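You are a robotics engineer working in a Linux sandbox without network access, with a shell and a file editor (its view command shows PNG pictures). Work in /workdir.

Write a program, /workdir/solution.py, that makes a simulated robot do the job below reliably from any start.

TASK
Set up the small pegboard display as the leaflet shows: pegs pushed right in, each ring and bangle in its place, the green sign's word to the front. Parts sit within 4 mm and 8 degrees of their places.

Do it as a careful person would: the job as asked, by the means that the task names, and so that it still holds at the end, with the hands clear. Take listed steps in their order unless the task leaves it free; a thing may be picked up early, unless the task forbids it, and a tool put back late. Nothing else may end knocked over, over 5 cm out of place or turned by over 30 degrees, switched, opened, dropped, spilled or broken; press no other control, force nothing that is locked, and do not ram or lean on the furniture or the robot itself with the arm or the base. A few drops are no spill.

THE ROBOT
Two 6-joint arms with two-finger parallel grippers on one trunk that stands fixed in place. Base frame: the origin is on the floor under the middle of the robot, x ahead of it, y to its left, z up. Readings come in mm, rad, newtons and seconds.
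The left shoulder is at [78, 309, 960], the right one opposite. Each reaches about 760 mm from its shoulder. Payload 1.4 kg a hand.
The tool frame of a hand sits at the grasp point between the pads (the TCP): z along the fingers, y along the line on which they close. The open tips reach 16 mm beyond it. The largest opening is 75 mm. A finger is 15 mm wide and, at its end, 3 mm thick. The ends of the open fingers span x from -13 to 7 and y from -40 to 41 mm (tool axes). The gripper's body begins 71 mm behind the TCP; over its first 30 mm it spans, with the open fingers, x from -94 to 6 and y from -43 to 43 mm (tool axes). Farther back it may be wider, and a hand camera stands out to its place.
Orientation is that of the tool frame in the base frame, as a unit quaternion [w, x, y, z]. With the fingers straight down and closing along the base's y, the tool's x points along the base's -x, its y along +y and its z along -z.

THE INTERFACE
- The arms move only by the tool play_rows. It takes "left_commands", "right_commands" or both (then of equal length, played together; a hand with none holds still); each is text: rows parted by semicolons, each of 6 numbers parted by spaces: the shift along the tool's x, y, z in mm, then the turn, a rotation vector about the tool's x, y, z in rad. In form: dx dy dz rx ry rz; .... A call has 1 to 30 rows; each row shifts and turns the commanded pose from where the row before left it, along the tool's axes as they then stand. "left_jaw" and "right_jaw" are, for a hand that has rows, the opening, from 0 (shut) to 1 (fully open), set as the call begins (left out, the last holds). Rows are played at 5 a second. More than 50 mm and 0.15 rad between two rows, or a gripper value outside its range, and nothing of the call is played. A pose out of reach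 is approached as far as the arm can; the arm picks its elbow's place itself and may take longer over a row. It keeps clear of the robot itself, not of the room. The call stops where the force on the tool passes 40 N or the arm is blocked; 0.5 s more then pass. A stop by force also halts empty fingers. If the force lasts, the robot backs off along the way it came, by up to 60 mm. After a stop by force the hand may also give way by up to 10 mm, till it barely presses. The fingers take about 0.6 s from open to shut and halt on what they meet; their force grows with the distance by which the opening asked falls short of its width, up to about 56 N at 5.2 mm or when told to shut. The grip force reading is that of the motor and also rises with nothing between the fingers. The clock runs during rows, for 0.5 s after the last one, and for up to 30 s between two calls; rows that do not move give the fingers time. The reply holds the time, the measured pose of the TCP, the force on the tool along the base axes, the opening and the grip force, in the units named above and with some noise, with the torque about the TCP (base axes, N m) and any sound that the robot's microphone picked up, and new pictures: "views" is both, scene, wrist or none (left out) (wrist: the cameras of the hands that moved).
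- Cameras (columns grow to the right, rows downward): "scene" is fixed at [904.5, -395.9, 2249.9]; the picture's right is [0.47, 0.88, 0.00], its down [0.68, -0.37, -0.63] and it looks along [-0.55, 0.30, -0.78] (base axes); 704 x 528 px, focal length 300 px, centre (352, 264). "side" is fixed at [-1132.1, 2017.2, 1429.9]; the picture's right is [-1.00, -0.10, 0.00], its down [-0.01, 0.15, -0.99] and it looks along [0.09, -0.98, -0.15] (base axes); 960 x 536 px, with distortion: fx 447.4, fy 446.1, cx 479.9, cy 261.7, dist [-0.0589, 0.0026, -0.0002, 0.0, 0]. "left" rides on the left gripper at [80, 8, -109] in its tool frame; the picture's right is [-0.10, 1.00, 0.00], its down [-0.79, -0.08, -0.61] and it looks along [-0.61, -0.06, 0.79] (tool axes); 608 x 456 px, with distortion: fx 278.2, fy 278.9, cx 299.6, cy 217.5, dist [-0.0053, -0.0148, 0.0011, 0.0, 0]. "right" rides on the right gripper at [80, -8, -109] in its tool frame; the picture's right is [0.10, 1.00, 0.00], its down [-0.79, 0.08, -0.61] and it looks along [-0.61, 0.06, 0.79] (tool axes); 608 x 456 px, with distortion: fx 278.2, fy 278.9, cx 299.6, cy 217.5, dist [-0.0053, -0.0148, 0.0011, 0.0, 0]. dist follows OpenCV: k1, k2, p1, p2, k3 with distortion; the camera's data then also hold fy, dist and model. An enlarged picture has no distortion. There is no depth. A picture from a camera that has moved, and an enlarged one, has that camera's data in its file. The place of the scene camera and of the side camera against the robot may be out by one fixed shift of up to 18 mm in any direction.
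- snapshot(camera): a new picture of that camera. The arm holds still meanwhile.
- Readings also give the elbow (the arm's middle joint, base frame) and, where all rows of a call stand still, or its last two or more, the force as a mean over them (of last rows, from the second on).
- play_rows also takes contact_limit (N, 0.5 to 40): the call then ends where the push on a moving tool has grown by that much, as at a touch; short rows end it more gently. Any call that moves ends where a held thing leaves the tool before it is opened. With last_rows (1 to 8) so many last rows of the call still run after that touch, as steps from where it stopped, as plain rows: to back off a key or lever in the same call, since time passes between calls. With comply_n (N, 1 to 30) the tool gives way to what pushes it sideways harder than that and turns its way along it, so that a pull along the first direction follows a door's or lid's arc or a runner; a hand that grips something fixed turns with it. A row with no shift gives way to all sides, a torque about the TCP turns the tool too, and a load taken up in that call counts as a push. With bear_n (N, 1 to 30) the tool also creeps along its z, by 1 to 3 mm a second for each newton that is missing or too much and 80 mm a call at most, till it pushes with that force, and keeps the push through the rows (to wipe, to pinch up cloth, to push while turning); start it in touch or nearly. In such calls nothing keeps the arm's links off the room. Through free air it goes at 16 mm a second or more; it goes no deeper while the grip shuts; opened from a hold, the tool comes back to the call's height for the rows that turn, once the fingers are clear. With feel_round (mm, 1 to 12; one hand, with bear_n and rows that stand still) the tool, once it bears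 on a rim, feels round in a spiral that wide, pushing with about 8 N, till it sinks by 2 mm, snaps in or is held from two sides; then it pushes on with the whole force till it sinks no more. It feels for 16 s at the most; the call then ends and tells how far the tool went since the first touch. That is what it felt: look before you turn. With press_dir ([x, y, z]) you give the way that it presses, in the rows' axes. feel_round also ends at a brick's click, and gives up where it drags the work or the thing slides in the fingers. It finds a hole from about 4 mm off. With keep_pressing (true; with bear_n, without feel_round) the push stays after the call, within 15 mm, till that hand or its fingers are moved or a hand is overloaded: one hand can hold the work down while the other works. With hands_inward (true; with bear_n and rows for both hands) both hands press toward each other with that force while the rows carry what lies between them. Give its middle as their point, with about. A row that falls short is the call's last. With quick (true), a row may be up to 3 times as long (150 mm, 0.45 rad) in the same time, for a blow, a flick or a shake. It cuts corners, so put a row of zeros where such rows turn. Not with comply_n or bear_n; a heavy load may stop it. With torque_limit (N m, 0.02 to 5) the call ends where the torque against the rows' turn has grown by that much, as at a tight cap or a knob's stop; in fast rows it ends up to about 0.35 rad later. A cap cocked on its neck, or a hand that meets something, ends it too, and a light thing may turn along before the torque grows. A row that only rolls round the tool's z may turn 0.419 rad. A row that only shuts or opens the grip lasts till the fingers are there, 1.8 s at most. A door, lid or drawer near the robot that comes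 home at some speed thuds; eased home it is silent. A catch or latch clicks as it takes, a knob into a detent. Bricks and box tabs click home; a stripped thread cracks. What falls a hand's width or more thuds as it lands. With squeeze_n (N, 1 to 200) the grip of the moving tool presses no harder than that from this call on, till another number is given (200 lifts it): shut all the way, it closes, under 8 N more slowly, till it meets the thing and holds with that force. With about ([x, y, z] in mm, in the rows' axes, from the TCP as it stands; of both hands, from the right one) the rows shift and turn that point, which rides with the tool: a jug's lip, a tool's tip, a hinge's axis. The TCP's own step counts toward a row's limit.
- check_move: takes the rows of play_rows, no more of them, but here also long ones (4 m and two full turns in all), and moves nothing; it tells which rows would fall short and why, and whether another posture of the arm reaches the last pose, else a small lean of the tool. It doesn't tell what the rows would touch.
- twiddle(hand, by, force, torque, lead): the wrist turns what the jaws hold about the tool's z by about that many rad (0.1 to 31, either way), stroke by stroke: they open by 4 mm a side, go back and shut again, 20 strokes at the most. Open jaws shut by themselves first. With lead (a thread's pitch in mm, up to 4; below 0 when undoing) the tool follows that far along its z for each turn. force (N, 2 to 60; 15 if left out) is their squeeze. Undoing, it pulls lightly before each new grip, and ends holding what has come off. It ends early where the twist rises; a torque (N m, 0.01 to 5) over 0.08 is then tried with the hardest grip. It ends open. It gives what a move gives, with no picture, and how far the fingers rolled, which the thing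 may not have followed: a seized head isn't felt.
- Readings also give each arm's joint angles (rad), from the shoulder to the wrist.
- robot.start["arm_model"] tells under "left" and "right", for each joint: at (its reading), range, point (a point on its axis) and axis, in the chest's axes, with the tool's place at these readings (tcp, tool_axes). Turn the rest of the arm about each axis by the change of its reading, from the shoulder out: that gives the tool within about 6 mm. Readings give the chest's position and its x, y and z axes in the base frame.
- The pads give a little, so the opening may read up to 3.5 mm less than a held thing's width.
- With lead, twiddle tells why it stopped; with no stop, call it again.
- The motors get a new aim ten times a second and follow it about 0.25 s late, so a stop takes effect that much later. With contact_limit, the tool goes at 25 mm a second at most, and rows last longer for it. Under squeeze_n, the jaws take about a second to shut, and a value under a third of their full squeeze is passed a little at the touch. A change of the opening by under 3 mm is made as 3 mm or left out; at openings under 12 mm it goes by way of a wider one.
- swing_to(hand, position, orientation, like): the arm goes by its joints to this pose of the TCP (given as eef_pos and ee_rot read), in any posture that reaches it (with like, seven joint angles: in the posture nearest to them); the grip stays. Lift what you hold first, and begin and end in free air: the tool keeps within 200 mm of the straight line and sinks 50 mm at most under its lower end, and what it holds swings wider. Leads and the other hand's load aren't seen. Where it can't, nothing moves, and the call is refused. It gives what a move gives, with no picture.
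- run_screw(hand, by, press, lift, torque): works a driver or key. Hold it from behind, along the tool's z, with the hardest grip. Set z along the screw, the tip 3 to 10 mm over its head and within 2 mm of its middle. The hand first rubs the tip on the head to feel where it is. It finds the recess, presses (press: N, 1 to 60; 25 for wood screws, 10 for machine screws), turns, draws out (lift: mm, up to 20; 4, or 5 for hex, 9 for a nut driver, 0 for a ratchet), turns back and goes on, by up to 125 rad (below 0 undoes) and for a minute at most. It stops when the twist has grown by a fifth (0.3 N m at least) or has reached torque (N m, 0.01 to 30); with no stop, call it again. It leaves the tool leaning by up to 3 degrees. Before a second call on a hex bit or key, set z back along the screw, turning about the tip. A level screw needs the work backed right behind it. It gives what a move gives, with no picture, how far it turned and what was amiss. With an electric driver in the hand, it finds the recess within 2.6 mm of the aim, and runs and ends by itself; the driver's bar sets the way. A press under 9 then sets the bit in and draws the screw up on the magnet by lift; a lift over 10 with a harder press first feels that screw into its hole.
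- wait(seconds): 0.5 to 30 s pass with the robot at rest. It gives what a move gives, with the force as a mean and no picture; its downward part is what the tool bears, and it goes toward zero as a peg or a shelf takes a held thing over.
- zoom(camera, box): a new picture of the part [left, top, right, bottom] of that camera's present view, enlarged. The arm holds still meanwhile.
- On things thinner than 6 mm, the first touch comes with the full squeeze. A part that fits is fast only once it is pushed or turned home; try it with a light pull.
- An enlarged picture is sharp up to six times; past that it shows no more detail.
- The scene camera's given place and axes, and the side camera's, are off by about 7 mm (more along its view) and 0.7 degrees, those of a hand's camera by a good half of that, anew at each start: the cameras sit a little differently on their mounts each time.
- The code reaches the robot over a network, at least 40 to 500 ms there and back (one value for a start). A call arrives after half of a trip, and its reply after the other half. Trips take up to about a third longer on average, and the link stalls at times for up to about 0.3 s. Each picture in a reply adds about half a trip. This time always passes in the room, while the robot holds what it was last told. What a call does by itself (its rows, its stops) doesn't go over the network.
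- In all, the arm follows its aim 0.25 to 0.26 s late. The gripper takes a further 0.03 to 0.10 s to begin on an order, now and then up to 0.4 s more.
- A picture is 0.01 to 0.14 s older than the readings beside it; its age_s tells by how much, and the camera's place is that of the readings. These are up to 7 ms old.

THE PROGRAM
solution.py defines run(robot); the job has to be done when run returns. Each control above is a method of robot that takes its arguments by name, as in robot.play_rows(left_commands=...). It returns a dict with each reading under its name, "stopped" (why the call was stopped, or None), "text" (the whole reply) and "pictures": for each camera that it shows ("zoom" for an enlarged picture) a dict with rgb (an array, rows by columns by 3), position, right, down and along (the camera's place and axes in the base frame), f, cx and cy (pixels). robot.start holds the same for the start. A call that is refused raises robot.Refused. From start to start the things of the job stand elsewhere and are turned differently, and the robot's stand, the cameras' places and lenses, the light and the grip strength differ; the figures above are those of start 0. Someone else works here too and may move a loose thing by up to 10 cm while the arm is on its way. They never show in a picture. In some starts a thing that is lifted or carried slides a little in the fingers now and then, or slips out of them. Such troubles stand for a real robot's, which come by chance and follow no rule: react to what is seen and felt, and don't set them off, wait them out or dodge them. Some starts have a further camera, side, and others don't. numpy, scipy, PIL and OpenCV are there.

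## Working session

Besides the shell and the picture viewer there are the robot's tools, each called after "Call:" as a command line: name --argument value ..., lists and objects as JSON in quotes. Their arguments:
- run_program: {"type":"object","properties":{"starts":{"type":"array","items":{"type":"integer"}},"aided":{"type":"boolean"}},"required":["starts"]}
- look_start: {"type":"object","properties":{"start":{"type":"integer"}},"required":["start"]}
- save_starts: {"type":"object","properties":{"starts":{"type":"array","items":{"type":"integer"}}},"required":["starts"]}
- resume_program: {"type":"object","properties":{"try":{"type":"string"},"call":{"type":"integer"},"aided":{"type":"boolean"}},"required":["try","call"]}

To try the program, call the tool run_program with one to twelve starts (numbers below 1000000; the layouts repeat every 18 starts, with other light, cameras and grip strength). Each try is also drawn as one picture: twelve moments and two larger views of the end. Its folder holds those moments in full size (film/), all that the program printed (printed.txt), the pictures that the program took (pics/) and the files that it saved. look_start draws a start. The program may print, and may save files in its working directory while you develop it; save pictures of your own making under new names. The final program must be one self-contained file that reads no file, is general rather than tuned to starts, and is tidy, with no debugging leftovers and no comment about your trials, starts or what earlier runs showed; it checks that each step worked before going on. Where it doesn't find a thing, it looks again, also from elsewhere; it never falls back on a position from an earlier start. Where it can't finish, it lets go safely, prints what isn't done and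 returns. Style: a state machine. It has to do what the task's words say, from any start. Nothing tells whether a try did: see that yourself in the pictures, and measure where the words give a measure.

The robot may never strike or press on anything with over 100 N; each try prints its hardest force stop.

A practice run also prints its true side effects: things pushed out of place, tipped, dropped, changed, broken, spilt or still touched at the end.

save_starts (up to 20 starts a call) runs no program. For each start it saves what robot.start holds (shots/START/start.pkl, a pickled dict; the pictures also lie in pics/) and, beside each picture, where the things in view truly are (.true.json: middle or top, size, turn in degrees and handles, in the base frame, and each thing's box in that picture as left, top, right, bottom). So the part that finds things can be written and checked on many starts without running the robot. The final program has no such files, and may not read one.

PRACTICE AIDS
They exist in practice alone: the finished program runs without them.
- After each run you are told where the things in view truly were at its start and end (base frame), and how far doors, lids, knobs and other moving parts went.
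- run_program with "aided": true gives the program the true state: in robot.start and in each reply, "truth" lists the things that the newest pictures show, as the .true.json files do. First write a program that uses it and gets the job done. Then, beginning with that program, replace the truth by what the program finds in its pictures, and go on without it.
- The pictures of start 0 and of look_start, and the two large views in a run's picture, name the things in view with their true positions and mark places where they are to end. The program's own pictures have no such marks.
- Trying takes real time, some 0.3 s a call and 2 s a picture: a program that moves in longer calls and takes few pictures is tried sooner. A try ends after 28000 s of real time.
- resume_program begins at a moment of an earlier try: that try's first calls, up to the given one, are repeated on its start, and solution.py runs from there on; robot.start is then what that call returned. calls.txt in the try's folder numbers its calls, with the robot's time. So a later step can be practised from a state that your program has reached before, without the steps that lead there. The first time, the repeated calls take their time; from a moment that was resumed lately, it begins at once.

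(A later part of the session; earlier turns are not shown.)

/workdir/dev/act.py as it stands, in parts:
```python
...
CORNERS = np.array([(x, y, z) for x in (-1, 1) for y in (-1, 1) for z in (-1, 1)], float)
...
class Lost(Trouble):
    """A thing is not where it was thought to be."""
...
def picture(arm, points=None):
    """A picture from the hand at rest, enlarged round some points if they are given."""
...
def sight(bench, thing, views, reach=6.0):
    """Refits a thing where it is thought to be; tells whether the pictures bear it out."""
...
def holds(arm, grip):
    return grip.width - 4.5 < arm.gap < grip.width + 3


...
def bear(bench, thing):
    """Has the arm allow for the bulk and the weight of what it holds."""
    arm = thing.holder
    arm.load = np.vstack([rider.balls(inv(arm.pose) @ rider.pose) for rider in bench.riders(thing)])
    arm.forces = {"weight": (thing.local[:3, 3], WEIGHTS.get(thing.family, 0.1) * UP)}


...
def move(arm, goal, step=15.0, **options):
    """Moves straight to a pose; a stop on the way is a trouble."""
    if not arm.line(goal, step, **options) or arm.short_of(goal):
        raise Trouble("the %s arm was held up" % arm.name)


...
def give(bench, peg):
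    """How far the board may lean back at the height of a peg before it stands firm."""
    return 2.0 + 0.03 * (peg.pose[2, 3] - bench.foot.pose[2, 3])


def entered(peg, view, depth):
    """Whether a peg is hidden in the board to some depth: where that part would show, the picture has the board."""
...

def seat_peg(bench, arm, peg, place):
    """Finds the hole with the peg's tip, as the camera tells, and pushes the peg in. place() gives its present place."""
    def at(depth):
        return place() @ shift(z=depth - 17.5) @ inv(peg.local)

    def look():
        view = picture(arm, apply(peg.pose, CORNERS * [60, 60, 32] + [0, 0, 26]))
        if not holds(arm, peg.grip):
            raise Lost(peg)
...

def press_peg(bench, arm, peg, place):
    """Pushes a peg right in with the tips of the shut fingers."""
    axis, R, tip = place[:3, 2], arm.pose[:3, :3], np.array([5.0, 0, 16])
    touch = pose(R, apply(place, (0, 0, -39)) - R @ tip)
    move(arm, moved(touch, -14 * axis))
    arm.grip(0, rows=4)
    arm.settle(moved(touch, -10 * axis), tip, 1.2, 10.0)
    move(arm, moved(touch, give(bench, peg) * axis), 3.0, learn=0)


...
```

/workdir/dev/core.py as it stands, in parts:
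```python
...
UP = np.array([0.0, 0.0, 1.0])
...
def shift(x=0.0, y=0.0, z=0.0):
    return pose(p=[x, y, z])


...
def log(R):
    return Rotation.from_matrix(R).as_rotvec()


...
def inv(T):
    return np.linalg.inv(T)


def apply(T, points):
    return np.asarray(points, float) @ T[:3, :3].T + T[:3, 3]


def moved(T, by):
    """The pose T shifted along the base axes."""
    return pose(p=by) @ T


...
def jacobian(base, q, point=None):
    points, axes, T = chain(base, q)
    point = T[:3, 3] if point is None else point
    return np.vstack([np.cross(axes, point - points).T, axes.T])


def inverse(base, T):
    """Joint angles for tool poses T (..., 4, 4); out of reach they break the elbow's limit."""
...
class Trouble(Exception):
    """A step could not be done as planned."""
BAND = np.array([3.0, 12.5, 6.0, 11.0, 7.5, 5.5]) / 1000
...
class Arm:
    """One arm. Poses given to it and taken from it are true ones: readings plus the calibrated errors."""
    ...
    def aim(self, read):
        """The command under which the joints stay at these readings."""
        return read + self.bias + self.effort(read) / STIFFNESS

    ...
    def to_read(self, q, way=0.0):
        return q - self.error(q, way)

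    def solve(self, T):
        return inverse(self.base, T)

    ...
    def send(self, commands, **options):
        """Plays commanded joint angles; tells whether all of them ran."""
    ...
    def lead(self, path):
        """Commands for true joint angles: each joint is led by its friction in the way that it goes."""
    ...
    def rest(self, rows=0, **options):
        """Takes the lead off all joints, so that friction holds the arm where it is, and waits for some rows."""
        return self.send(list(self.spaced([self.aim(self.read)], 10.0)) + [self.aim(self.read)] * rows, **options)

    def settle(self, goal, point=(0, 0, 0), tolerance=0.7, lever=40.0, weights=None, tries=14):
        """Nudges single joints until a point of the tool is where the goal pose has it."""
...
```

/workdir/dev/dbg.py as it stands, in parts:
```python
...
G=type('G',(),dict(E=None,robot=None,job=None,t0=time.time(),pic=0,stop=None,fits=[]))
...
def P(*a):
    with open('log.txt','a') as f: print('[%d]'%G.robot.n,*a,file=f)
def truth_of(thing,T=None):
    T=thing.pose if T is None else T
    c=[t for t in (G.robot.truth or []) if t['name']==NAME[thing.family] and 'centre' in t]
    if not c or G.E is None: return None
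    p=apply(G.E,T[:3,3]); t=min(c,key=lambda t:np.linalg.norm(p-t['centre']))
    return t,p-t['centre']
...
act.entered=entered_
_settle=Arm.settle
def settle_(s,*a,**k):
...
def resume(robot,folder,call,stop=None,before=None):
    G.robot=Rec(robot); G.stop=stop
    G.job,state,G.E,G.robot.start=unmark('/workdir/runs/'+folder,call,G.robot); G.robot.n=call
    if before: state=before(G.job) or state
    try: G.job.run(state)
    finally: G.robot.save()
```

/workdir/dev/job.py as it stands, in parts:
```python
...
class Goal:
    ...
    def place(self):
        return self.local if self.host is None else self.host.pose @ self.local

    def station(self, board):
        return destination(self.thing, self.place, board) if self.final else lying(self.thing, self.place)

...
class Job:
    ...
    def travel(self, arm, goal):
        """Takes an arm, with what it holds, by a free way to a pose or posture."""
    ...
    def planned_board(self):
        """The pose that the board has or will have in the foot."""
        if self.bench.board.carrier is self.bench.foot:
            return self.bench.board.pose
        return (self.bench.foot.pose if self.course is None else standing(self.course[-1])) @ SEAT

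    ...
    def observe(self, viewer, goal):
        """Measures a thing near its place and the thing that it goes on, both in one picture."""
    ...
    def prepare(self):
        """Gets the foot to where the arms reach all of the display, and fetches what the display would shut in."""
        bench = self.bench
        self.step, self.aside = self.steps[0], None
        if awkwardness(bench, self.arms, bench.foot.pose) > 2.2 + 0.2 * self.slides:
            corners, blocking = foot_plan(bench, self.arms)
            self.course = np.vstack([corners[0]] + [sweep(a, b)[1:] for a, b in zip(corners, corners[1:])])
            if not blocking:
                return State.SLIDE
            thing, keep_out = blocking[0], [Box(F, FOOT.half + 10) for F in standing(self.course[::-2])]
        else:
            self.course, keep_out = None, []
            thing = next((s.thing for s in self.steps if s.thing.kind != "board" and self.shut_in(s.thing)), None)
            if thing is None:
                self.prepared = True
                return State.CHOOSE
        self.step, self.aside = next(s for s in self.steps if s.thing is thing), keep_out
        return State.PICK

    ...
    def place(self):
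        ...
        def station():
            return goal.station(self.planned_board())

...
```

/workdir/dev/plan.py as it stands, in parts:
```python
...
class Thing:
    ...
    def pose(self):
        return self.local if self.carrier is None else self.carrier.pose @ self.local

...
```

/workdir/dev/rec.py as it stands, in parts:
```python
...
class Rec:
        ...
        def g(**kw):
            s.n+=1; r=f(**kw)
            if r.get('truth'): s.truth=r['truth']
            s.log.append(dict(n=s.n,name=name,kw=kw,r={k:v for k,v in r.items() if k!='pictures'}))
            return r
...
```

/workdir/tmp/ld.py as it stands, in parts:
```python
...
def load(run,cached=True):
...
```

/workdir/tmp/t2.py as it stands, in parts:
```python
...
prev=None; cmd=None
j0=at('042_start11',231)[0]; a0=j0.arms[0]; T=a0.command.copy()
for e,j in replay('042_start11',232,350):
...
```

```bash
cd /workdir; cat dev/cal.py dev/rec.py; cat tmp/res.sh tmp/show.sh; cat tmp/dry.py
```

```text
from core import *
#BEGIN


# ---------------------------------------------------------------- pictures

class View:
    """A picture of a hand camera with the arm's state at that moment."""

    def __init__(self, arm, picture):
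        self.arm, self.read, self.way, self.gap = arm, arm.read, arm.way, arm.gap
        self.effort = arm.effort(arm.read)
        self.rgb = np.ascontiguousarray(picture["rgb"][..., :3])
        self.size = np.array(self.rgb.shape[1::-1])
        self.f = np.array([picture["f"], picture.get("fy", picture["f"])])
        self.centre = np.array([picture["cx"], picture["cy"]])
        self.dist = np.array(picture.get("dist", np.zeros(5)), float)
        self.wobble, self.blurs = np.zeros(6), {}
        self.place()
        self.open = self.free()

    def blurred(self, sigma):
        sigma = max(round(sigma * 2) / 2, 0.5)
        if sigma not in self.blurs:
            self.blurs = {sigma: cv2.GaussianBlur(self.rgb.astype(np.float32), (0, 0), sigma)}
        return self.blurs[sigma]

    def place(self):
        self.q = self.read + self.arm.error(self.read, self.way, self.effort) + self.wobble
        self.tool = forward(self.arm.base, self.q)
        self.pose = self.tool @ self.arm.mount
        self.eye = self.pose[:3, 3]

    def project(self, points):
        """Pixels of points in the base frame; points behind the camera land far outside."""
        local = (np.asarray(points) - self.eye) @ self.pose[:3, :3]
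        x = local[..., :2] / np.maximum(local[..., 2:], 1e-3)
        r = np.minimum((x ** 2).sum(-1, keepdims=True), 2.5)
        k1, k2, p1, p2, _ = self.dist
        cross = 2 * x[..., :1] * x[..., 1:]
        x = x * (1 + k1 * r + k2 * r * r) + cross * [p1, p2] + (r + 2 * np.minimum(x * x, 2.5)) * [p2, p1]
        return x * self.f + self.centre

    def normalised(self, pixels):
        K = np.array([[self.f[0], 0, self.centre[0]], [0, self.f[1], self.centre[1]], [0, 0, 1]])
        return cv2.undistortPoints(np.reshape(pixels, (-1, 1, 2)).astype(float), K, self.dist)[:, 0]

    def rays(self, pixels):
        return unit(np.c_[self.normalised(pixels), np.ones(len(pixels))] @ self.pose[:3, :3].T)

    def on_plane(self, pixels, z):
        rays = self.rays(pixels)
        return self.eye + rays * ((z - self.eye[2]) / np.minimum(rays[:, 2], -1e-3))[:, None]

    def free(self, grow=3.0):
        """Mask of the pixels that the own gripper leaves free; grow is a margin in mm."""
        mask = np.full(self.rgb.shape[:2], 255, np.uint8)
        half = self.gap / 2
        tip = [(6, 0, 16), (6, 3.5, 16), (-7, 0, 16), (-7, 3.5, 16)]
        neck = [(6, 0, -10), (6, 8, -10), (-21, 0, -10), (-21, 6, -10)]
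        waist = [(6, 0, -34), (6, 14, -34), (-40, 0, -34), (-40, 10, -34)]
        root = [(6, 0, -52), (6, 22, -52), (-63, 0, -52), (-63, 18, -52), (6, 28, -71), (-94, 0, -60), (-94, 28, -71)]
        solids = [[(x, s * (half + y), z) for x, y, z in part] for s in (-1, 1)
                  for part in (tip + neck, neck + waist, waist + root)]
        solids.append([(x, y, z) for x in (6, -94) for y in (-half - 28, half + 28) for z in (-61, -78)])
        solids.append([(x, y, z) for x in (6, -94) for y in (-45, 45) for z in (-71, -105)])
        solids.append([(x, y, z) for x in (-12, -94) for y in (-34, 34) for z in (-91, -150)])
        corners = grow * np.array([(x, y, z) for x in (-1, 1) for y in (-1, 1) for z in (-1, 1)])
        for solid in solids:
            points = apply(self.tool, (np.array(solid)[:, None] + corners).reshape(-1, 3))
            hull = cv2.convexHull(np.clip(self.project(points), -2e4, 2e4).round().astype(np.int32))
            cv2.fillConvexPoly(mask, hull, 0)
        return mask

    def sample(self, image, points, border=0):
        """Values of an image of this view at a grid of points in the base frame."""
        pixels = np.clip(self.project(points), -1e4, 1e4).astype(np.float32)
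        return cv2.remap(image, pixels[..., 0], pixels[..., 1], cv2.INTER_LINEAR, borderValue=border)


def ground(x0, x1, y0, y1, step, z):
    x, y = np.meshgrid(np.arange(x0, x1, step), np.arange(y0, y1, step), indexing="ij")
    return np.stack([x, y, np.full(x.shape, float(z))], -1)


# ---------------------------------------------------------------- self-calibration

def features(view):
    """SIFT points of the picture as it looks from straight above: normalised pixels, descriptors, places."""
    grid = ground(100, 1100, -700, 700, 1.0, TABLE + 15)
    image = view.sample(cv2.cvtColor(view.rgb, cv2.COLOR_RGB2GRAY), grid)
    steep = (view.eye[2] - TABLE) / np.linalg.norm(grid - view.eye, axis=-1) > 0.42
    mask = cv2.erode((view.sample(view.free(9.0), grid) > 250) * steep * np.uint8(255), np.ones((9, 9), np.uint8))
    sift = cv2.SIFT_create(1500, contrastThreshold=0.015, enable_precise_upscale=True)
    keys, descriptors = sift.detectAndCompute(image, mask)
    if len(keys) < 2:
        return np.zeros((0, 2)), np.zeros((0, 128), np.float32), np.zeros((0, 3))
    places = np.array([(100 + k.pt[1], -700 + k.pt[0], TABLE + 15) for k in keys])
    local = apply(inv(view.pose), places)
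    return local[:, :2] / local[:, 2:], np.sqrt(descriptors / descriptors.sum(1, keepdims=True)), places


def directions(view, x):
    return unit(np.c_[x, np.ones(len(x))] @ view.pose[:3, :3].T)


def match(views, found, gate):
    """Pairs (view, point, view, point) that look alike and whose rays pass within the gate (rad)."""
    pairs = []
    for i, a in enumerate(views):
        for j, b in enumerate(views[:i]):
            if min(len(found[i][0]), len(found[j][0])) < 2:
                continue
            ra, rb = directions(a, found[i][0]), directions(b, found[j][0])
            plane = unit(np.cross(a.eye - b.eye, ra))
            likeness = np.where(np.abs(plane @ rb.T) < gate, found[i][1] @ found[j][1].T, 0)
            best, rows = likeness.argmax(1), np.arange(len(ra))
            first, mutual = likeness[rows, best], likeness.argmax(0)[best] == rows
            likeness[rows, best] = 0
            good = mutual & (first > 0.9) & (1 - first < 0.55 * (1 - likeness.max(1)))
            good &= np.linalg.norm(found[i][2] - found[j][2][best], axis=1) < 250
            pairs += [(i, k, j, best[k]) for k in rows[good]]
    return pairs


def chains(pairs):
    """Joins pairs into tracks over several views."""
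    track_of = {}
    for i, k, j, m in pairs:
        a, b = track_of.setdefault((i, k), {(i, k)}), track_of.setdefault((j, m), {(j, m)})
        if a is not b and not {v for v, _ in a} & {v for v, _ in b}:
            a |= b
            track_of.update({member: a for member in b})
    return [sorted(t) for t in {id(t): t for t in track_of.values()}.values() if len(t) > 1]


USUAL_PLAY = 0.002
USUAL_FLEX = np.array([0.8, 0.85, 0.4, 3.0, 3.5, 3.0]) / 1000
SPREAD = np.r_[[0.05] * 6, [0.0005] * 6, np.array([0.1, 0.2, 0.3, 0.7, 0.7, 0.7]) / 1000,
               [3.0, 3.0, 5.0], [0.006] * 3, [4.0] * 3, [0.006] * 2]
WOBBLE = 0.001


def adjust(views, found, tracks, scales, state):
    """Bundle adjustment of both arms' joint errors and camera mounts; returns the points and their misfit."""
    arms = list(state)
    point = np.array([n for n, track in enumerate(tracks) for _ in track])
    seen_by = np.array([i for track in tracks for i, _ in track])
    x = np.array([found[i][0][k] for track in tracks for i, k in track])
    size = len(SPREAD) * len(arms)
    prior = 1 / np.r_[np.tile(SPREAD, len(arms)), np.full(6 * len(views), WOBBLE)] ** 2

    def total(values):
        out = np.zeros((len(tracks),) + values.shape[1:])
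        np.add.at(out, point, values)
        return out

    weight = np.ones(len(x))
    for scale in scales:
        poses = np.array([v.pose for v in views])[seen_by]
        R, eye = poses[:, :3, :3], poses[:, :3, 3]
        ray = unit(np.einsum("nij,nj->ni", R, np.c_[x, np.ones(len(x))]))
        across = (np.eye(3) - ray[:, :, None] * ray[:, None, :]) * weight[:, None, None]
        pull = np.diag([0, 0, 1e-5])
        points = np.linalg.solve(total(across) + pull + 1e-9 * np.eye(3),
                                 total(across @ eye[..., None]) + pull @ [[0], [0], [TABLE]])[..., 0]
        arm = points[point] - eye
        local = np.einsum("nji,nj->ni", R, arm)
        depth = np.maximum(local[:, 2], 50)
        misfit = 278 * (x - local[:, :2] / depth[:, None])
        lens = np.concatenate([np.broadcast_to(np.eye(2), (len(x), 2, 2)), -(local[:, :2] / depth[:, None])[..., None]], 2)
        by_point = 278 / depth[:, None, None] * lens @ R.transpose(0, 2, 1)
        by_view = np.concatenate([-by_point, np.cross(by_point, arm[:, None])], 2)
        sound = (local[:, 2] > 80) & (np.abs(points[point, 2] - TABLE - 120) < 150 + 3 * scale)
        weight = sound / (1 + (misfit ** 2).sum(1) / scale ** 2) ** 2 + 1e-6
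        w = (weight * sound / max(0.5, 0.4 * scale) ** 2)[:, None, None]
        own = np.linalg.inv(total(w * by_point.transpose(0, 2, 1) @ by_point) + 1e-6 * np.eye(3))
        mixed = np.zeros((len(tracks), len(views), 6, 3))
        mixed[point, seen_by] = w * by_view.transpose(0, 2, 1) @ by_point
        mixed = mixed.reshape(len(tracks), -1, 3)
        reduced = mixed @ own
        H = -np.tensordot(reduced, mixed, ([0, 2], [0, 2]))
        g = -np.einsum("nij,nj->i", reduced, total((w * by_point * misfit[..., None]).sum(1)))
        A = np.zeros((6 * len(views), len(prior)))
        for i, view in enumerate(views):
            mine, rows = seen_by == i, slice(6 * i, 6 * i + 6)
            H[rows, rows] += np.einsum("nki,nkj->ij", w[mine] * by_view[mine], by_view[mine])
            g[rows] += np.einsum("nki,nk->i", w[mine] * by_view[mine], misfit[mine])
            J, first = jacobian(view.arm.base, view.q, view.eye), arms.index(view.arm) * len(SPREAD)
            tilt = np.vstack([np.cross(np.eye(3)[:2], view.eye - view.arm.base[:3, 3]).T, np.eye(3, 2)])
            side, torque = view.arm.strain(view.read, view.way, view.effort)
            A[rows, first:first + len(SPREAD)] = np.c_[J, J * side, J * torque,
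                                                       np.kron(np.eye(2), view.pose[:3, :3]), np.eye(6, 3), tilt]
            A[rows, size + 6 * i:size + 6 * i + 6] = J
        values = np.concatenate([state[a][0] for a in arms] + [v.wobble for v in views])
        values += np.linalg.solve(A.T @ H @ A + np.diag(prior), A.T @ g - prior * values)
        for a, new in zip(arms, np.split(values[:size], len(arms))):
            state[a][0] = new
            a.offset, a.play, a.flex = new[:6], USUAL_PLAY + new[6:12], USUAL_FLEX + new[12:18]
            a.mount = state[a][1] @ pose(rot(new[21:24]), new[18:21])
            a.base = a.stand @ pose(rot(np.r_[new[27:], 0]), new[24:27])
        for view, wobble in zip(views, values[size:].reshape(-1, 6)):
            view.wobble = wobble
            view.place()
    good = sound & (np.linalg.norm(misfit, axis=1) < 1.5)
    return points[total(good * 1.0) >= 3], np.bincount(seen_by[good], minlength=len(views))


def calibrate(views):
    """Finds the arms' true kinematics from the survey; returns the points seen and the support of each view."""
    state = {v.arm: [np.zeros(len(SPREAD)), v.arm.mount] for v in views}
    found = [features(v) for v in views]
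    pairs = match(views, found, 0.3)
    pairs = pairs[::len(pairs) // 4000 + 1]
    adjust(views, found, [[p[:2], p[2:]] for p in pairs], (60, 40, 25, 15, 10, 6, 4, 3, 2, 2), state)
    return adjust(views, found, chains(match(views, found, 0.012)), (4, 3, 2, 1.5, 1.2, 1, 1, 1), state)
"development only: logs calls and saves state"
import pickle, time, io, numpy as np
np.set_printoptions(precision=2,suppress=True,linewidth=200)
class Rec:
    def __init__(s,robot):
        s.robot=robot; s.start=robot.start; s.Refused=robot.Refused; s.log=[]; s.n=0; s.truth=robot.start.get('truth')
    def __getattr__(s,name):
        if name.startswith('__'): raise AttributeError(name)
        f=getattr(s.robot,name)
        def g(**kw):
            s.n+=1; r=f(**kw)
            if r.get('truth'): s.truth=r['truth']
            s.log.append(dict(n=s.n,name=name,kw=kw,r={k:v for k,v in r.items() if k!='pictures'}))
            return r
        return g
    def save(s): pickle.dump(s.log,open('log.pkl','wb'))
    def mark(s,tag,state):
        class P(pickle.Pickler):
            def persistent_id(self,o): return 'robot' if o is s else None
        with open('mark_%s.pkl'%tag,'wb') as f: P(f).dump((s.n,s.start,state))
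        print('MARK',tag,s.n)
    def load(s,path):
        class U(pickle.Unpickler):
            def persistent_load(self,o): return s
        s.n,s.start,state=U(open(path,'rb')).load(); return state
#!/bin/bash
# usage: res.sh folder call 'stop expression' ['before statement']
cat > /workdir/solution.py <<EOT
import sys; sys.path.insert(0,'/workdir/dev')
from dbg import *
def before(j):
    ${4:-pass}
def run(robot):
    resume(robot,'$1',$2,lambda j,s: $3,before)
EOT
#!/bin/bash
# condensed log: show.sh RUN [from call]
awk -v c=${2:-0} -F'[][]' '$2>=c' /workdir/runs/$1/log.txt | grep -v "CARRY\|CHOOSE\|  grip\|  by " | sed 's/  */ /g; s/ sight//' | cut -c1-150
"dry run: ideal fake robot, perfect perception"
from ow import *
import job,act,core,traceback
from job import *
def send(s,commands,**o):
    COUNT[0]+=1
    commands=np.clip(commands,LOW+.004,HIGH-.004)
    s.rows(commands); q=commands[-1]; before=s.read
    r=q-s.bias-s.effort(q)/STIFFNESS; d=r-s.read; s.read=s.read+np.sign(d)*np.maximum(np.abs(d)-BAND,0)
    s.way=np.clip(s.way+(s.read-before)/.003,-1,1)
    if 'jaw' in o: s.gap=o['jaw']
    return True
COUNT=[0,0]
Arm.send=send
def pic(arm,points=None): COUNT[1]+=1
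for m in(job,act): m.picture=pic; m.sight=lambda *a,**k:True
def holds(arm,grip): arm.gap=grip.width; return True
job.holds=holds
class J(Job):
    def __init__(s,L):
        s.bench,s.arms,_=world(L); s.steps=leaflet(s.bench)
        s.step = s.goal = s.like = s.meeting = s.trouble = s.missing = None
        s.course, s.aside, s.prepared, s.slides = None, None, False, 0
        s.exits={a:[] for a in s.arms}; s.log=[]
        for a in s.arms: a.read=a.to_read(parked(a)); a.command=forward(a.stand,a.read)
    def enter(s,state):
        t=time.time()
        try: n=getattr(s,state.name.lower())()
        except Trouble as e:
            s.log.append('TROUBLE %s %s: %s @%s'%(state.name,s.step.thing.kind,e,[f.name for f in traceback.extract_tb(e.__traceback__)][1:])); pickle.dump((s.__dict__,state),open('dry%d.pkl'%L,'wb'))
            th=s.step.thing
            if s.aside is not None or state in(State.PREPARE,State.SLIDE): return None
            for a in s.arms: unload(a); s.exits[a]=[]; a.read=a.to_read(parked(a)); a.command=forward(a.stand,a.read)
            th.put(s.step.place,s.step.host); s.step.done=True; return State.CHOOSE
        th=s.step.thing if s.step else None
        if state is State.PICK and th.holder: s.log.append('| %s%s:%s%d'%('~' if s.aside is not None else '',th.kind,th.holder.name[0],GRIPS[th.family].index(th.grip)))
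        if state is State.HAND_OVER: s.log.append('>')
        if state is State.SLIDE: s.log.append('slide%s'%spot_of(s.bench.foot.pose).round().tolist())
        if state is State.PLACE and not s.goal.final: s.log.append('rest%s'%th.pose[:2,3].round().astype(int).tolist())
        if time.time()-t>8: s.log.append('(%s %.0fs)'%(state.name,time.time()-t))
        if len(s.log)>150: return None
        return n
for L in map(int,sys.argv[1:]):
    t0=time.time(); COUNT[:]=0,0; j=J(L)
    try: j.run(State.PREPARE)
    except Exception: traceback.print_exc()
    print('L%d'%L,' '.join(j.log).replace('TROUBLE','\n   TROUBLE'),COUNT,'%.0fs'%(time.time()-t0),flush=True)
```

```bash
cd /workdir; cat > solution.py <<'EOF'
import sys; sys.path.insert(0,'/workdir/dev')
from dbg import *
def before(j):
    np.set_printoptions(precision=1,suppress=True,linewidth=200)
    th=j.step.thing; arm=th.holder; j.goal=j.step
    st=j.goal.station(j.planned_board()); place=st.poses[j.like]
    def at(d): return place@shift(z=d-17.5)@inv(th.local)
    j.travel(arm,at(-22))
    rng=np.random.default_rng(0)
    S=np.array([1,1,-1,-1,-1,1])
    pats={'alt 2.4>0.8 x10':np.linspace(2.4,.8,10)*(-1)**np.arange(10),
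          'alt 2.4>0.8 x18':np.linspace(2.4,.8,18)*(-1)**np.arange(18),
          'dbl 1.6>0.6 x16':np.repeat(np.linspace(1.6,.6,8)*(-1)**np.arange(8),2),
          'dbl 2>0.7 x28':np.repeat(np.linspace(2,.7,14)*(-1)**np.arange(14),2),
          'alt 3.5>1 x14':np.linspace(3.5,1,14)*(-1)**np.arange(14)}
    for name,p in pats.items():
      try:
        L=[]
        for k in range(7):
            T=at(-22)@shift(*rng.uniform(-3,3,3))
            c=arm.aim(arm.to_read(arm.solve(T)))
            c0=inverse(arm.stand,arm.command); t0=arm.reply['clock']
            rows=[c0+(c-c0)*min(1,(i+1)/3)+a*BAND*S for i,a in enumerate(p)]+[c]
            arm.send(np.array(rows)); L.append(c-arm.read)
        L=np.array(L); J=jacobian(arm.base,arm.q,apply(arm.pose@th.local,(0,0,39)))[:3]
        P(name,'t',arm.reply['clock']-t0,'mean',L.mean(0)*1e3,'sd',L.std(0)*1e3,'tip sd',np.round(((L-L.mean(0))@J.T).std(0),2).tolist())
      except Exception as e: P(name,e); break
    G.stop=lambda j,s:True
def run(robot):
    resume(robot,'042_start11',231,None,before)
EOF
```

```text
(no output)
```

Call:
resume_program --try "042_start11" --call 231 --aided true

```text
start 11: the program ran to its end; ended at 579 s after 36 calls; force stops 0; side effects: show peg is still touched; picture: runs/044_start11/film.png
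truly, at the start (base frame, mm): display foot middle [450.0, 3.0, 757.0], turned -82.0 degrees; small pegboard middle [411.0, 299.0, 865.0], turned -1.0 degrees; display peg middle [274.0, 115.0, 759.0], turned -80.0 degrees; display peg middle [281.0, 77.0, 759.0], turned -80.0 degrees; display peg middle [287.0, 42.0, 759.0], turned -80.0 degrees; display peg middle [293.0, 6.0, 759.0], turned -80.0 degrees; display peg middle [299.0, -29.0, 759.0], turned -80.0 degrees; display peg middle [305.0, -65.0, 759.0], turned -80.0 degrees; ring shelf middle [329.0, 209.0, 748.0], turned 176.0 degrees; ring cone middle [557.0, -225.0, 764.0], turned -105.0 degrees; wide band ring middle [506.0, -228.0, 744.0], turned -66.0 degrees; ring cone middle [440.0, -259.0, 764.0], turned -94.0 degrees; wide band ring middle [421.0, -189.0, 744.0], turned -80.0 degrees; resin bangle middle [321.0, -277.0, 748.0], turned -101.0 degrees; resin bangle middle [210.0, -152.0, 748.0], turned -103.0 degrees; resin bangle middle [209.0, -289.0, 748.0], turned -86.0 degrees
truly, at the end (base frame, mm): display foot middle [479.0, -17.0, 757.0], turned -75.0 degrees; small pegboard middle [487.0, -16.0, 863.0], turned -75.0 degrees; display peg middle [274.0, 115.0, 759.0], turned -80.0 degrees; display peg middle [281.0, 77.0, 759.0], turned -80.0 degrees; display peg middle [287.0, 42.0, 759.0], turned -80.0 degrees; display peg middle [419.0, -34.0, 815.0], turned 91.0 degrees; display peg middle [434.0, 64.0, 810.0], turned 114.0 degrees; ring shelf middle [329.0, 209.0, 748.0], turned 176.0 degrees; ring cone middle [557.0, -225.0, 764.0], turned -105.0 degrees; wide band ring middle [506.0, -228.0, 744.0], turned -66.0 degrees; ring cone middle [440.0, -259.0, 764.0], turned -94.0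 degrees; wide band ring middle [421.0, -189.0, 744.0], turned -80.0 degrees; resin bangle middle [321.0, -277.0, 748.0], turned -101.0 degrees; resin bangle middle [210.0, -152.0, 748.0], turned -103.0 degrees; resin bangle middle [209.0, -289.0, 748.0], turned -86.0 degrees; resin bangle middle [313.0, -164.0, 748.0], turned -87.0 degrees
```

```bash
cd /workdir; cat runs/044_start11/log.txt | cut -c1-260; tail -3 runs/044_start11/calls.txt | cut -c1-200
```

```text
[239] alt 2.4>0.8 x10 t 2.8999999999999773 mean [-0.1 -3.  -1.9 -1.1 -1.   1. ] sd [0.6 3.3 1.6 5.  1.  1.1] tip sd [0.36, 0.58, 1.34]
[246] alt 2.4>0.8 x18 t 4.599999999999966 mean [ 0.8 -0.6 -4.4  0.8 -2.3  1.2] sd [1.5 2.3 2.  2.6 1.2 2.6] tip sd [0.6, 0.69, 1.04]
[253] dbl 1.6>0.6 x16 t 4.099999999999966 mean [ 0.8 -1.9 -2.3 -2.3 -2.2  0.1] sd [0.9 3.3 3.  4.  1.3 2.1] tip sd [0.5, 0.77, 1.16]
[260] dbl 2>0.7 x28 t 6.600000000000023 mean [ 0.8  3.2 -7.7 -1.1 -2.8  1.6] sd [1.1 1.5 2.8 5.  1.8 3.1] tip sd [0.62, 1.51, 0.77]
[267] alt 3.5>1 x14 t 3.7999999999999545 mean [ 1.1  0.7 -6.2 -2.5 -1.8  2.9] sd [0.6 2.1 1.7 3.4 1.4 0.5] tip sd [0.39, 0.71, 0.76]
265 571.9 s play_rows
266 575.6 s play_rows
267 579.4 s play_rows
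```

```bash
cd /workdir; python - <<'EOF'
import pickle
L=pickle.load(open('runs/042_start11/log.pkl','rb'))
for e in L[::-1]:
    if e['r'].get('truth'):
        for t in e['r']['truth']:
            if t['name'] in('display peg','small pegboard','display foot'): print(t)
        break
EOF
cat > solution.py <<'EOF'
import sys; sys.path.insert(0,'/workdir/dev')
from dbg import *
def before(j):
    np.set_printoptions(precision=1,suppress=True,linewidth=200)
    th=j.step.thing; arm=th.holder; j.goal=j.step; bench=j.bench
    def place(): return j.goal.station(j.planned_board()).poses[j.like]
    def at(d): return place()@shift(z=d-17.5)@inv(th.local)
    def look(tag):
        view = picture(arm, apply(th.pose, CORNERS * [60, 60, 32] + [0, 0, 26]))
        act._sight=None
        dbg_sight(bench, bench.board, [view], 9.0)
        tip=apply(inv(place()) @ th.pose, (0, 0, 39)) - 21.5 * UP
        tp=truth_of(th)[0]['centre']; tb=truth_of(bench.board)[0]['centre']
        d=(np.array(tp)-tb)@G.E[:3,:3]@place()[:3,:3]-((place()[:3,3]-bench.board.pose[:3,3])@place()[:3,:3])
        P(tag,'tip',tip,'true centre off',d+[0,0,17.5],'entered',_ent(th,view,2.3),'board',tb)
        return view
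    import dbg; dbg_sight=dbg._sight; _ent=dbg._entered
    j.travel(arm,at(-22))
    j.observe(arm,j.goal)
    rng=np.random.default_rng(0)
    for k in range(8):
        a=rng.uniform(0,6.28); off=place()[:3,:3]@(np.array([np.cos(a),np.sin(a),0])*(0,1,2,2,3,3,4,4)[k])
        move(arm,moved(at(-4),off),5.0); look('hover %d'%k)
        C=moved(at(5),off); R=place()[:3,:3]
        move(arm,C,3.0,learn=0)
        look('  push')
        n=np.arange(56); ph=2*np.pi*n/8; di=np.pi*n/8/3.5*1.0
        amp=np.linspace(5,8,56)
        path=np.array([moved(C,R@[np.cos(d),np.sin(d),0]*A*np.sin(p)) for p,d,A in zip(ph,di,amp)]+[C])
        cmds,_=arm.lead(arm.solve(path))
        arm.send(np.array(cmds[:28])); look('  wiggle1')
        arm.send(np.array(cmds[28:])); look('  wiggle2')
        move(arm,at(-8),4.0)
        j.observe(arm,j.goal)
    G.stop=lambda j,s:True
def run(robot):
    resume(robot,'042_start11',231,None,before)
EOF
```

```text
{'name': 'display foot', 'centre': [481.0, -17.0, 757.0], 'size': [300.0, 125.0, 34.0], 'yaw': -75.0, 'tilt': 0, 'foot_top_z': [740.0, 774.0]}
{'name': 'small pegboard', 'centre': [489.0, -16.0, 864.0], 'size': [260.0, 18.0, 235.0], 'yaw': -75.0, 'tilt': 0, 'foot_top_z': [746.0, 981.0]}
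{'name': 'display peg', 'centre': [274.0, 115.0, 759.0], 'size': [18.0, 18.0, 78.0], 'yaw': -80.0, 'tilt': 90, 'foot_top_z': [748.0, 769.0]}
{'name': 'display peg', 'centre': [281.0, 77.0, 759.0], 'size': [18.0, 18.0, 78.0], 'yaw': -80.0, 'tilt': 90, 'foot_top_z': [748.0, 769.0]}
{'name': 'display peg', 'centre': [287.0, 42.0, 759.0], 'size': [18.0, 18.0, 78.0], 'yaw': -80.0, 'tilt': 90, 'foot_top_z': [748.0, 769.0]}
{'name': 'display peg', 'centre': [434.0, -27.0, 809.0], 'size': [18.0, 18.0, 78.0], 'yaw': 83.0, 'tilt': 89, 'foot_top_z': [798.0, 819.0]}
{'name': 'display peg', 'centre': [436.0, 64.0, 810.0], 'size': [18.0, 18.0, 78.0], 'yaw': 113.0, 'tilt': 92, 'foot_top_z': [798.0, 822.0]}
{'name': 'display peg', 'centre': [305.0, -65.0, 759.0], 'size': [18.0, 18.0, 78.0], 'yaw': -80.0, 'tilt': 90, 'foot_top_z': [748.0, 769.0]}
```

Call:
resume_program --try "042_start11" --call 231 --aided true

```text
start 11: the program ran to its end; ended at 649 s after 123 calls; force stops 0; side effects: show peg is still touched; picture: runs/045_start11/film.png
truly, at the start (base frame, mm): display foot middle [450.0, 3.0, 757.0], turned -82.0 degrees; small pegboard middle [411.0, 299.0, 865.0], turned -1.0 degrees; display peg middle [274.0, 115.0, 759.0], turned -80.0 degrees; display peg middle [281.0, 77.0, 759.0], turned -80.0 degrees; display peg middle [287.0, 42.0, 759.0], turned -80.0 degrees; display peg middle [293.0, 6.0, 759.0], turned -80.0 degrees; display peg middle [299.0, -29.0, 759.0], turned -80.0 degrees; display peg middle [305.0, -65.0, 759.0], turned -80.0 degrees; ring shelf middle [329.0, 209.0, 748.0], turned 176.0 degrees; ring cone middle [557.0, -225.0, 764.0], turned -105.0 degrees; wide band ring middle [506.0, -228.0, 744.0],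 turned -66.0 degrees; ring cone middle [440.0, -259.0, 764.0], turned -94.0 degrees; wide band ring middle [421.0, -189.0, 744.0], turned -80.0 degrees; resin bangle middle [321.0, -277.0, 748.0], turned -101.0 degrees; resin bangle middle [210.0, -152.0, 748.0], turned -103.0 degrees; resin bangle middle [209.0, -289.0, 748.0], turned -86.0 degrees
truly, at the end (base frame, mm): display foot middle [488.0, -18.0, 757.0], turned -75.0 degrees; small pegboard middle [496.0, -16.0, 864.0], turned -75.0 degrees; display peg middle [274.0, 115.0, 759.0], turned -80.0 degrees; display peg middle [281.0, 77.0, 759.0], turned -80.0 degrees; display peg middle [287.0, 42.0, 759.0], turned -80.0 degrees; display peg middle [443.0, -30.0, 814.0], turned 140.0 degrees; display peg middle [442.0, 63.0, 810.0], turned 113.0 degrees; display peg middle [305.0, -65.0, 759.0], turned -80.0 degrees; ring shelf middle [329.0, 209.0, 748.0], turned 176.0 degrees; ring cone middle [557.0, -225.0, 764.0], turned -105.0 degrees; wide band ring middle [506.0, -228.0, 744.0], turned -66.0 degrees; ring cone middle [440.0, -259.0, 764.0], turned -94.0 degrees; wide band ring middle [421.0, -189.0, 744.0], turned -80.0 degrees; resin bangle middle [321.0, -277.0, 748.0], turned -101.0 degrees; resin bangle middle [210.0, -152.0, 748.0], turned -103.0 degrees; resin bangle middle [209.0, -289.0, 748.0], turned -86.0 degrees
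```

```bash
cd /workdir; grep -v sight runs/045_start11/log.txt | cut -c1-200
```

```text
[237] hover 0 tip [ 2.7 -1.5 -6.4] true centre off [ 2.7 -0.8 -6.3] entered False board [487.0, -16.0, 863.0]
[240]   push tip [ 3.4  0.9 -0.6] true centre off [2.5 1.9 0.5] entered False board [488.0, -16.0, 864.0]
[243]   wiggle1 tip [-0.1  2.   0.6] true centre off [-1.3  1.4  0.9] entered False board [488.0, -16.0, 864.0]
[246]   wiggle2 tip [0.4 1.9 2.1] true centre off [0.4 0.7 2.5] entered False board [488.0, -16.0, 863.0]
[252] hover 1 tip [ 1.7  3.1 -5.7] true centre off [ 1.7  4.1 -5.3] entered False board [488.0, -16.0, 863.0]
[255]   push tip [ 1.   3.6 -0.8] true centre off [0.6 5.  0.2] entered False board [488.0, -16.0, 864.0]
[258]   wiggle1 tip [-1.3  5.8 -0.8] true centre off [-2.3  6.6 -0.9] entered False board [490.0, -16.0, 864.0]
[261]   wiggle2 tip [0.7 3.9 1.5] true centre off [-0.2  1.6  1.5] entered False board [490.0, -16.0, 863.0]
[267] hover 2 tip [ 3.5  1.5 -5.3] true centre off [ 3.3  2.5 -4.6] entered False board [490.0, -16.0, 863.0]
[270]   push tip [ 7.3  0.8 -0.8] true centre off [6.4 2.9 0.4] entered False board [491.0, -16.0, 864.0]
[273]   wiggle1 tip [ 2.2  3.4 -0.8] true centre off [ 1.8  4.2 -0.2] entered False board [491.0, -16.0, 863.0]
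[276]   wiggle2 tip [0.1 1.  3. ] true centre off [-0.3  0.5  3.7] entered False board [491.0, -16.0, 863.0]
[282] hover 3 tip [ 3.5  1.8 -6.5] true centre off [ 3.6  3.7 -5.8] entered False board [491.0, -16.0, 863.0]
[285]   push tip [ 5.3  0.5 -0.7] true centre off [4.3 3.  0.5] entered False board [491.0, -16.0, 864.0]
[288]   wiggle1 tip [ 2.   4.6 -0.8] true centre off [ 0.8  6.6 -0.5] entered False board [493.0, -16.0, 864.0]
[291]   wiggle2 tip [0.8 3.5 0.9] true centre off [0.7 1.8 1.3] entered False board [493.0, -16.0, 863.0]
[297] hover 4 tip [ 2.1 -3.7 -5.7] true centre off [ 2.  -1.9 -5. ] entered False board [493.0, -16.0, 863.0]
[300]   push tip [ 6.8 -4.5 -0.7] true centre off [ 6.2 -1.4 -0.5] entered False board [494.0, -16.0, 864.0]
[303]   wiggle1 tip [ 0.2 -0.4  2.2] true centre off [0.2 0.7 2.6] entered False board [493.0, -16.0, 863.0]
[306]   wiggle2 tip [-0.2 -3.   4.1] true centre off [ 0.1 -0.3  4.8] entered True board [493.0, -16.0, 863.0]
[312] hover 5 tip [ 2.9 -2.7 -6.1] true centre off [ 3.  -1.6 -5.3] entered False board [493.0, -16.0, 863.0]
[315]   push tip [ 7.4 -3.7 -0.7] true centre off [ 7.2 -1.  -0.6] entered False board [495.0, -16.0, 864.0]
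[318]   wiggle1 tip [ 4.1  2.9 -0.7] true centre off [ 3.7  4.  -0.4] entered False board [495.0, -16.0, 864.0]
[321]   wiggle2 tip [ 1.5  0.5 -0.2] true centre off [2.1 0.2 1.1] entered False board [495.0, -16.0, 863.0]
[327] hover 6 tip [-0.4 -2.4 -5.5] true centre off [-0.4 -0.5 -4.5] entered False board [495.0, -16.0, 863.0]
[330]   push tip [-0.6 -2.7 -0. ] true centre off [-0.2 -0.4  0.6] entered False board [495.0, -16.0, 863.0]
[333]   wiggle1 tip [ 0.1 -2.3  3.8] true centre off [-0.1 -0.4  4.8] entered True board [495.0, -16.0, 863.0]
[336]   wiggle2 tip [-0.2 -1.9  3.4] true centre off [-0.3 -0.4  3.8] entered True board [495.0, -15.0, 863.0]
[342] hover 7 tip [ 1.  -2.8 -7.5] true centre off [ 1.1 -1.  -6.9] entered False board [495.0, -15.0, 863.0]
[345]   push tip [ 2.1 -5.1 -0.7] true centre off [ 1.9 -1.6 -0.5] entered False board [496.0, -15.0, 864.0]
[348]   wiggle1 tip [-0.3 -1.6 -0.1] true centre off [-0.4 -0.5 -0.4] entered False board [496.0, -15.0, 863.0]
[351]   wiggle2 tip [-3.1 -3.2 -0.8] true centre off [-3.2 -1.9 -0.2] entered False board [497.0, -16.0, 864.0]
```

```bash
cd /workdir; python - <<'EOF'
s=open('dev/act.py').read()
a=s.index('def seat_peg('); b=s.index('def press_peg(')
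s=s[:a]+'''def wiggle(arm, start, end, across, sway, phase=0.0, rows=28):
    """Goes from one pose to another while swaying to all sides in the plane of two axes; ends without sway."""
    n = np.arange(1, rows + 1)
    heading, size = phase + np.pi * n / 28, sway * np.sin(np.pi * n / 4)
    shifts = np.c_[np.cos(heading), np.sin(heading)] @ across * size[:, None]
    path = [moved(end, d + max(0, 1 - 1.4 * k / rows) * (start - end)[:3, 3]) for k, d in zip(n, shifts)]
    if not arm.send(arm.lead(arm.solve(np.array(path)))[0]):
        raise Trouble("the %s arm was stopped" % arm.name)


def seat_peg(bench, arm, peg, place):
    """Rubs the peg's tip lightly round the hole till it sinks in, and works it home. place() gives its present place."""
    tip, aim = apply(peg.local, (0, 0, 39)), np.zeros(2)

    def at(x, y, depth):
        return place() @ shift(x, y, depth - 17.5) @ inv(peg.local)

    def look():
        view = picture(arm, apply(peg.pose, CORNERS * [60, 60, 32] + [0, 0, 26]))
        if not holds(arm, peg.grip):
            raise Lost(peg)
        sight(bench, bench.board, [view], 9.0)
        return view, apply(inv(place()) @ peg.pose, (0, 0, 39)) - 21.5 * UP

    move(arm, at(0, 0, -4), 6.0)
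    look()
    arm.settle(at(0, 0, -3), tip, 0.8, 30.0, tries=4)
    start, end, sway = at(0, 0, 0), at(0, 0, give(bench, peg) / 2), 4.5
    for attempt in range(9):
        arm.forces["press"] = (tip, 1.4 * place()[:3, 2])
        wiggle(arm, start, end, place()[:3, :2].T, sway, 0.9 * attempt)
        view, (*off, depth) = look()
        if depth > 12.5 and entered(peg, view, 8.0):
            return
        if depth > 5 or (depth > 1 and entered(peg, view, 2.3)):
            start, end, sway = at(*off, depth), at(*off, min(depth + 6.5, 17.5)), 4.0
        else:
            aim = np.clip(aim - 0.4 * np.array(off), -4, 4)
            start, end, sway = at(*aim, depth), at(*aim, depth + 1), min(6 + 0.7 * attempt, 9)
    raise Trouble("a peg does not find its hole")


'''+s[b:]
open('dev/act.py','w').write(s)
s=open('dev/dbg.py').read()
s=s.replace("_settle=Arm.settle","""_wiggle=act.wiggle
def wiggle_(arm,*a,**k):
    _wiggle(arm,*a,**k); g=G.job.goal
    if g.thing.kind=='peg': P('  wiggle %.1f'%a[3],apply(inv(g.place),apply(g.thing.pose,(0,0,39)))-[0,0,21.5])
act.wiggle=wiggle_
_settle=Arm.settle""")
open('dev/dbg.py','w').write(s)
s=open('dev/job.py').read()
s=s.replace("> 2.2 + 0.2 * self.slides","> 1.8 + 0.25 * self.slides")
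s=s.replace("""        arm = thing.holder
        if arm:
            arm.rest(2)""","""        arm = thing.holder
        if arm:
            arm.forces.pop("press", None)
            arm.rest(2)""")
open('dev/job.py','w').write(s)
EOF
bash tmp/res.sh 042_start11 231 "s is State.PICK and j.step.thing.kind=='shelf' or G.robot.n>750"
```

```text
(no output)
```

Call:
resume_program --try "042_start11" --call 231 --aided true

```text
start 11: the program ran to its end; ended at 932 s after 284 calls; force stops 0; side effects: none; picture: runs/046_start11/film.png
truly, at the start (base frame, mm): display foot middle [450.0, 3.0, 757.0], turned -82.0 degrees; small pegboard middle [411.0, 299.0, 865.0], turned -1.0 degrees; display peg middle [274.0, 115.0, 759.0], turned -80.0 degrees; display peg middle [281.0, 77.0, 759.0], turned -80.0 degrees; display peg middle [287.0, 42.0, 759.0], turned -80.0 degrees; display peg middle [293.0, 6.0, 759.0], turned -80.0 degrees; display peg middle [299.0, -29.0, 759.0], turned -80.0 degrees; display peg middle [305.0, -65.0, 759.0], turned -80.0 degrees; ring shelf middle [329.0, 209.0, 748.0], turned 176.0 degrees; ring cone middle [557.0, -225.0, 764.0], turned -105.0 degrees; wide band ring middle [506.0, -228.0, 744.0], turned -66.0 degrees; ring cone middle [440.0, -259.0, 764.0], turned -94.0 degrees; wide band ring middle [421.0, -189.0, 744.0], turned -80.0 degrees; resin bangle middle [321.0, -277.0, 748.0], turned -101.0 degrees; resin bangle middle [210.0, -152.0, 748.0], turned -103.0 degrees; resin bangle middle [209.0, -289.0, 748.0], turned -86.0 degrees
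truly, at the end (base frame, mm): display foot middle [481.0, -16.0, 757.0], turned -76.0 degrees; small pegboard middle [489.0, -15.0, 864.0], turned -76.0 degrees; display peg middle [481.0, -109.0, 945.0], turned 102.0 degrees; display peg middle [481.0, -109.0, 855.0], turned 104.0 degrees; display peg middle [437.0, 65.0, 945.0], turned 105.0 degrees; display peg middle [459.0, -23.0, 810.0], turned 114.0 degrees; display peg middle [437.0, 65.0, 810.0], turned 112.0 degrees; display peg middle [459.0, -23.0, 945.0], turned 106.0 degrees; ring shelf middle [329.0, 209.0, 748.0], turned 176.0 degrees; ring cone middle [557.0, -225.0, 764.0], turned -105.0 degrees; wide band ring middle [506.0, -228.0, 744.0], turned -66.0 degrees; ring cone middle [440.0, -259.0, 764.0], turned -94.0 degrees; resin bangle middle [321.0, -277.0, 748.0], turned -101.0 degrees; resin bangle middle [210.0, -152.0, 748.0], turned -103.0 degrees; resin bangle middle [209.0, -289.0, 748.0], turned -86.0 degrees; resin bangle middle [313.0, -164.0, 748.0], turned -87.0 degrees
```

```bash
cd /workdir; bash tmp/show.sh 046_start11 | grep -v "held\|sup .* err" | cut -c1-90 | head -120
```

```text
[231] PLACE peg 0s
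[245] settle 0.83 in 4
[246] wiggle 4.5 [-0.33 -0.01 5.01]
[248] entered 2.3 True [-0.09 0.05 4.62]
[249] wiggle 4.0 [ 0.33 -1.18 12.27]
[251] entered 8.0 True [-0.14 0.02 13.96]
[258] settle 0.84 in 3
[263] misfit 1.2 mm 2.1 deg
[263] PICK peg 40s
[277] settle 1.10 in 4
[282] HAND_OVER peg 61s
[292] settle 0.97 in 2
[298] PLACE peg 90s
[309] settle 0.79 in 2
[310] wiggle 4.5 [-0.59 -0.09 6.6 ]
[313] wiggle 4.0 [ 1.03 -0.12 16.75]
[315] entered 8.0 True [ 0.2 0. 17.52]
[322] settle 0.63 in 3
[327] misfit 0.9 mm 1.7 deg
[327] PICK peg 139s
[337] settle 0.99 in 1
[342] HAND_OVER peg 161s
[353] settle 0.66 in 3
[359] PLACE peg 190s
[370] settle 0.39 in 2
[371] wiggle 4.5 [-0.17 0.94 5.92]
[374] wiggle 4.0 [-0.18 0.16 14.22]
[376] entered 8.0 True [-0.02 0.2 14.82]
[383] settle 1.04 in 3
[388] misfit 1.0 mm 2.2 deg
[388] PICK peg 233s
[399] settle 0.93 in 2
[404] HAND_OVER peg 255s
[414] settle 0.98 in 2
[420] PLACE peg 284s
[431] settle 0.69 in 2
[432] wiggle 4.5 [-0.54 0.14 6.73]
[435] wiggle 4.0 [ 0.05 0.16 16.48]
[437] entered 8.0 True [ 0.06 -0.12 17.06]
[442] settle 0.96 in 1
[447] misfit 0.9 mm 1.9 deg
[447] PICK peg 328s
[460] settle 1.11 in 4
[465] HAND_OVER peg 351s
[475] settle 0.50 in 2
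[481] PLACE peg 380s
[494] settle 0.82 in 4
[495] wiggle 4.5 [-0.1 0.05 8.11]
[498] wiggle 4.0 [ 0.08 -0.36 18.82]
[500] entered 8.0 True [ 0.14 -0.13 17.65]
[510] settle 1.00 in 6
[515] misfit 1.0 mm 2.1 deg
```

View /workdir/runs/046_start11/film.png

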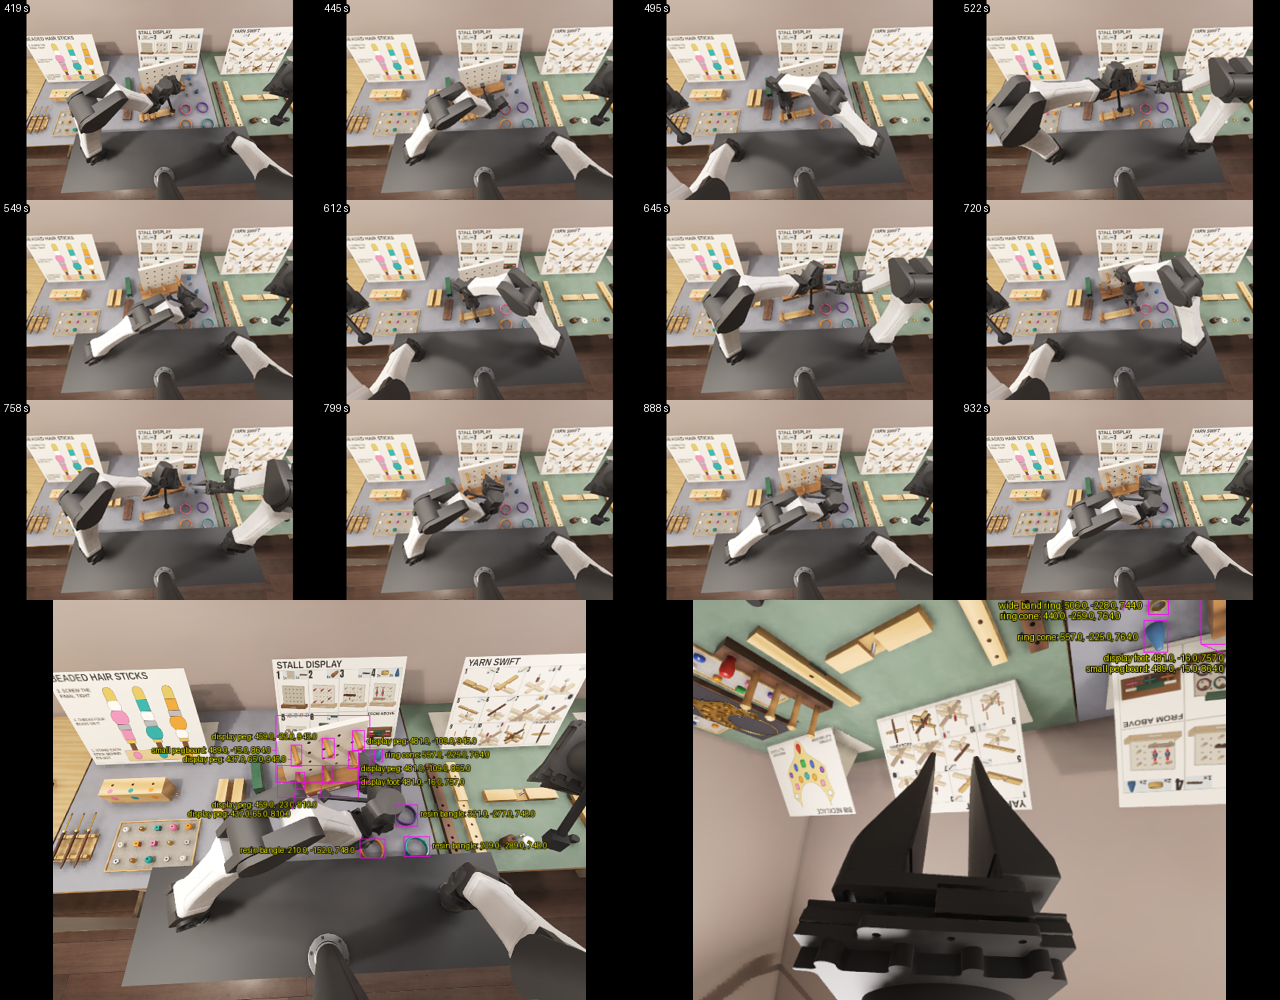

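```bash
cd /workdir; ls runs/046_start11/marks | tail -3; bash tmp/res.sh 046_start11 515 "G.robot.n>800"
```

```text
479.pkl
481.pkl
515.pkl
```

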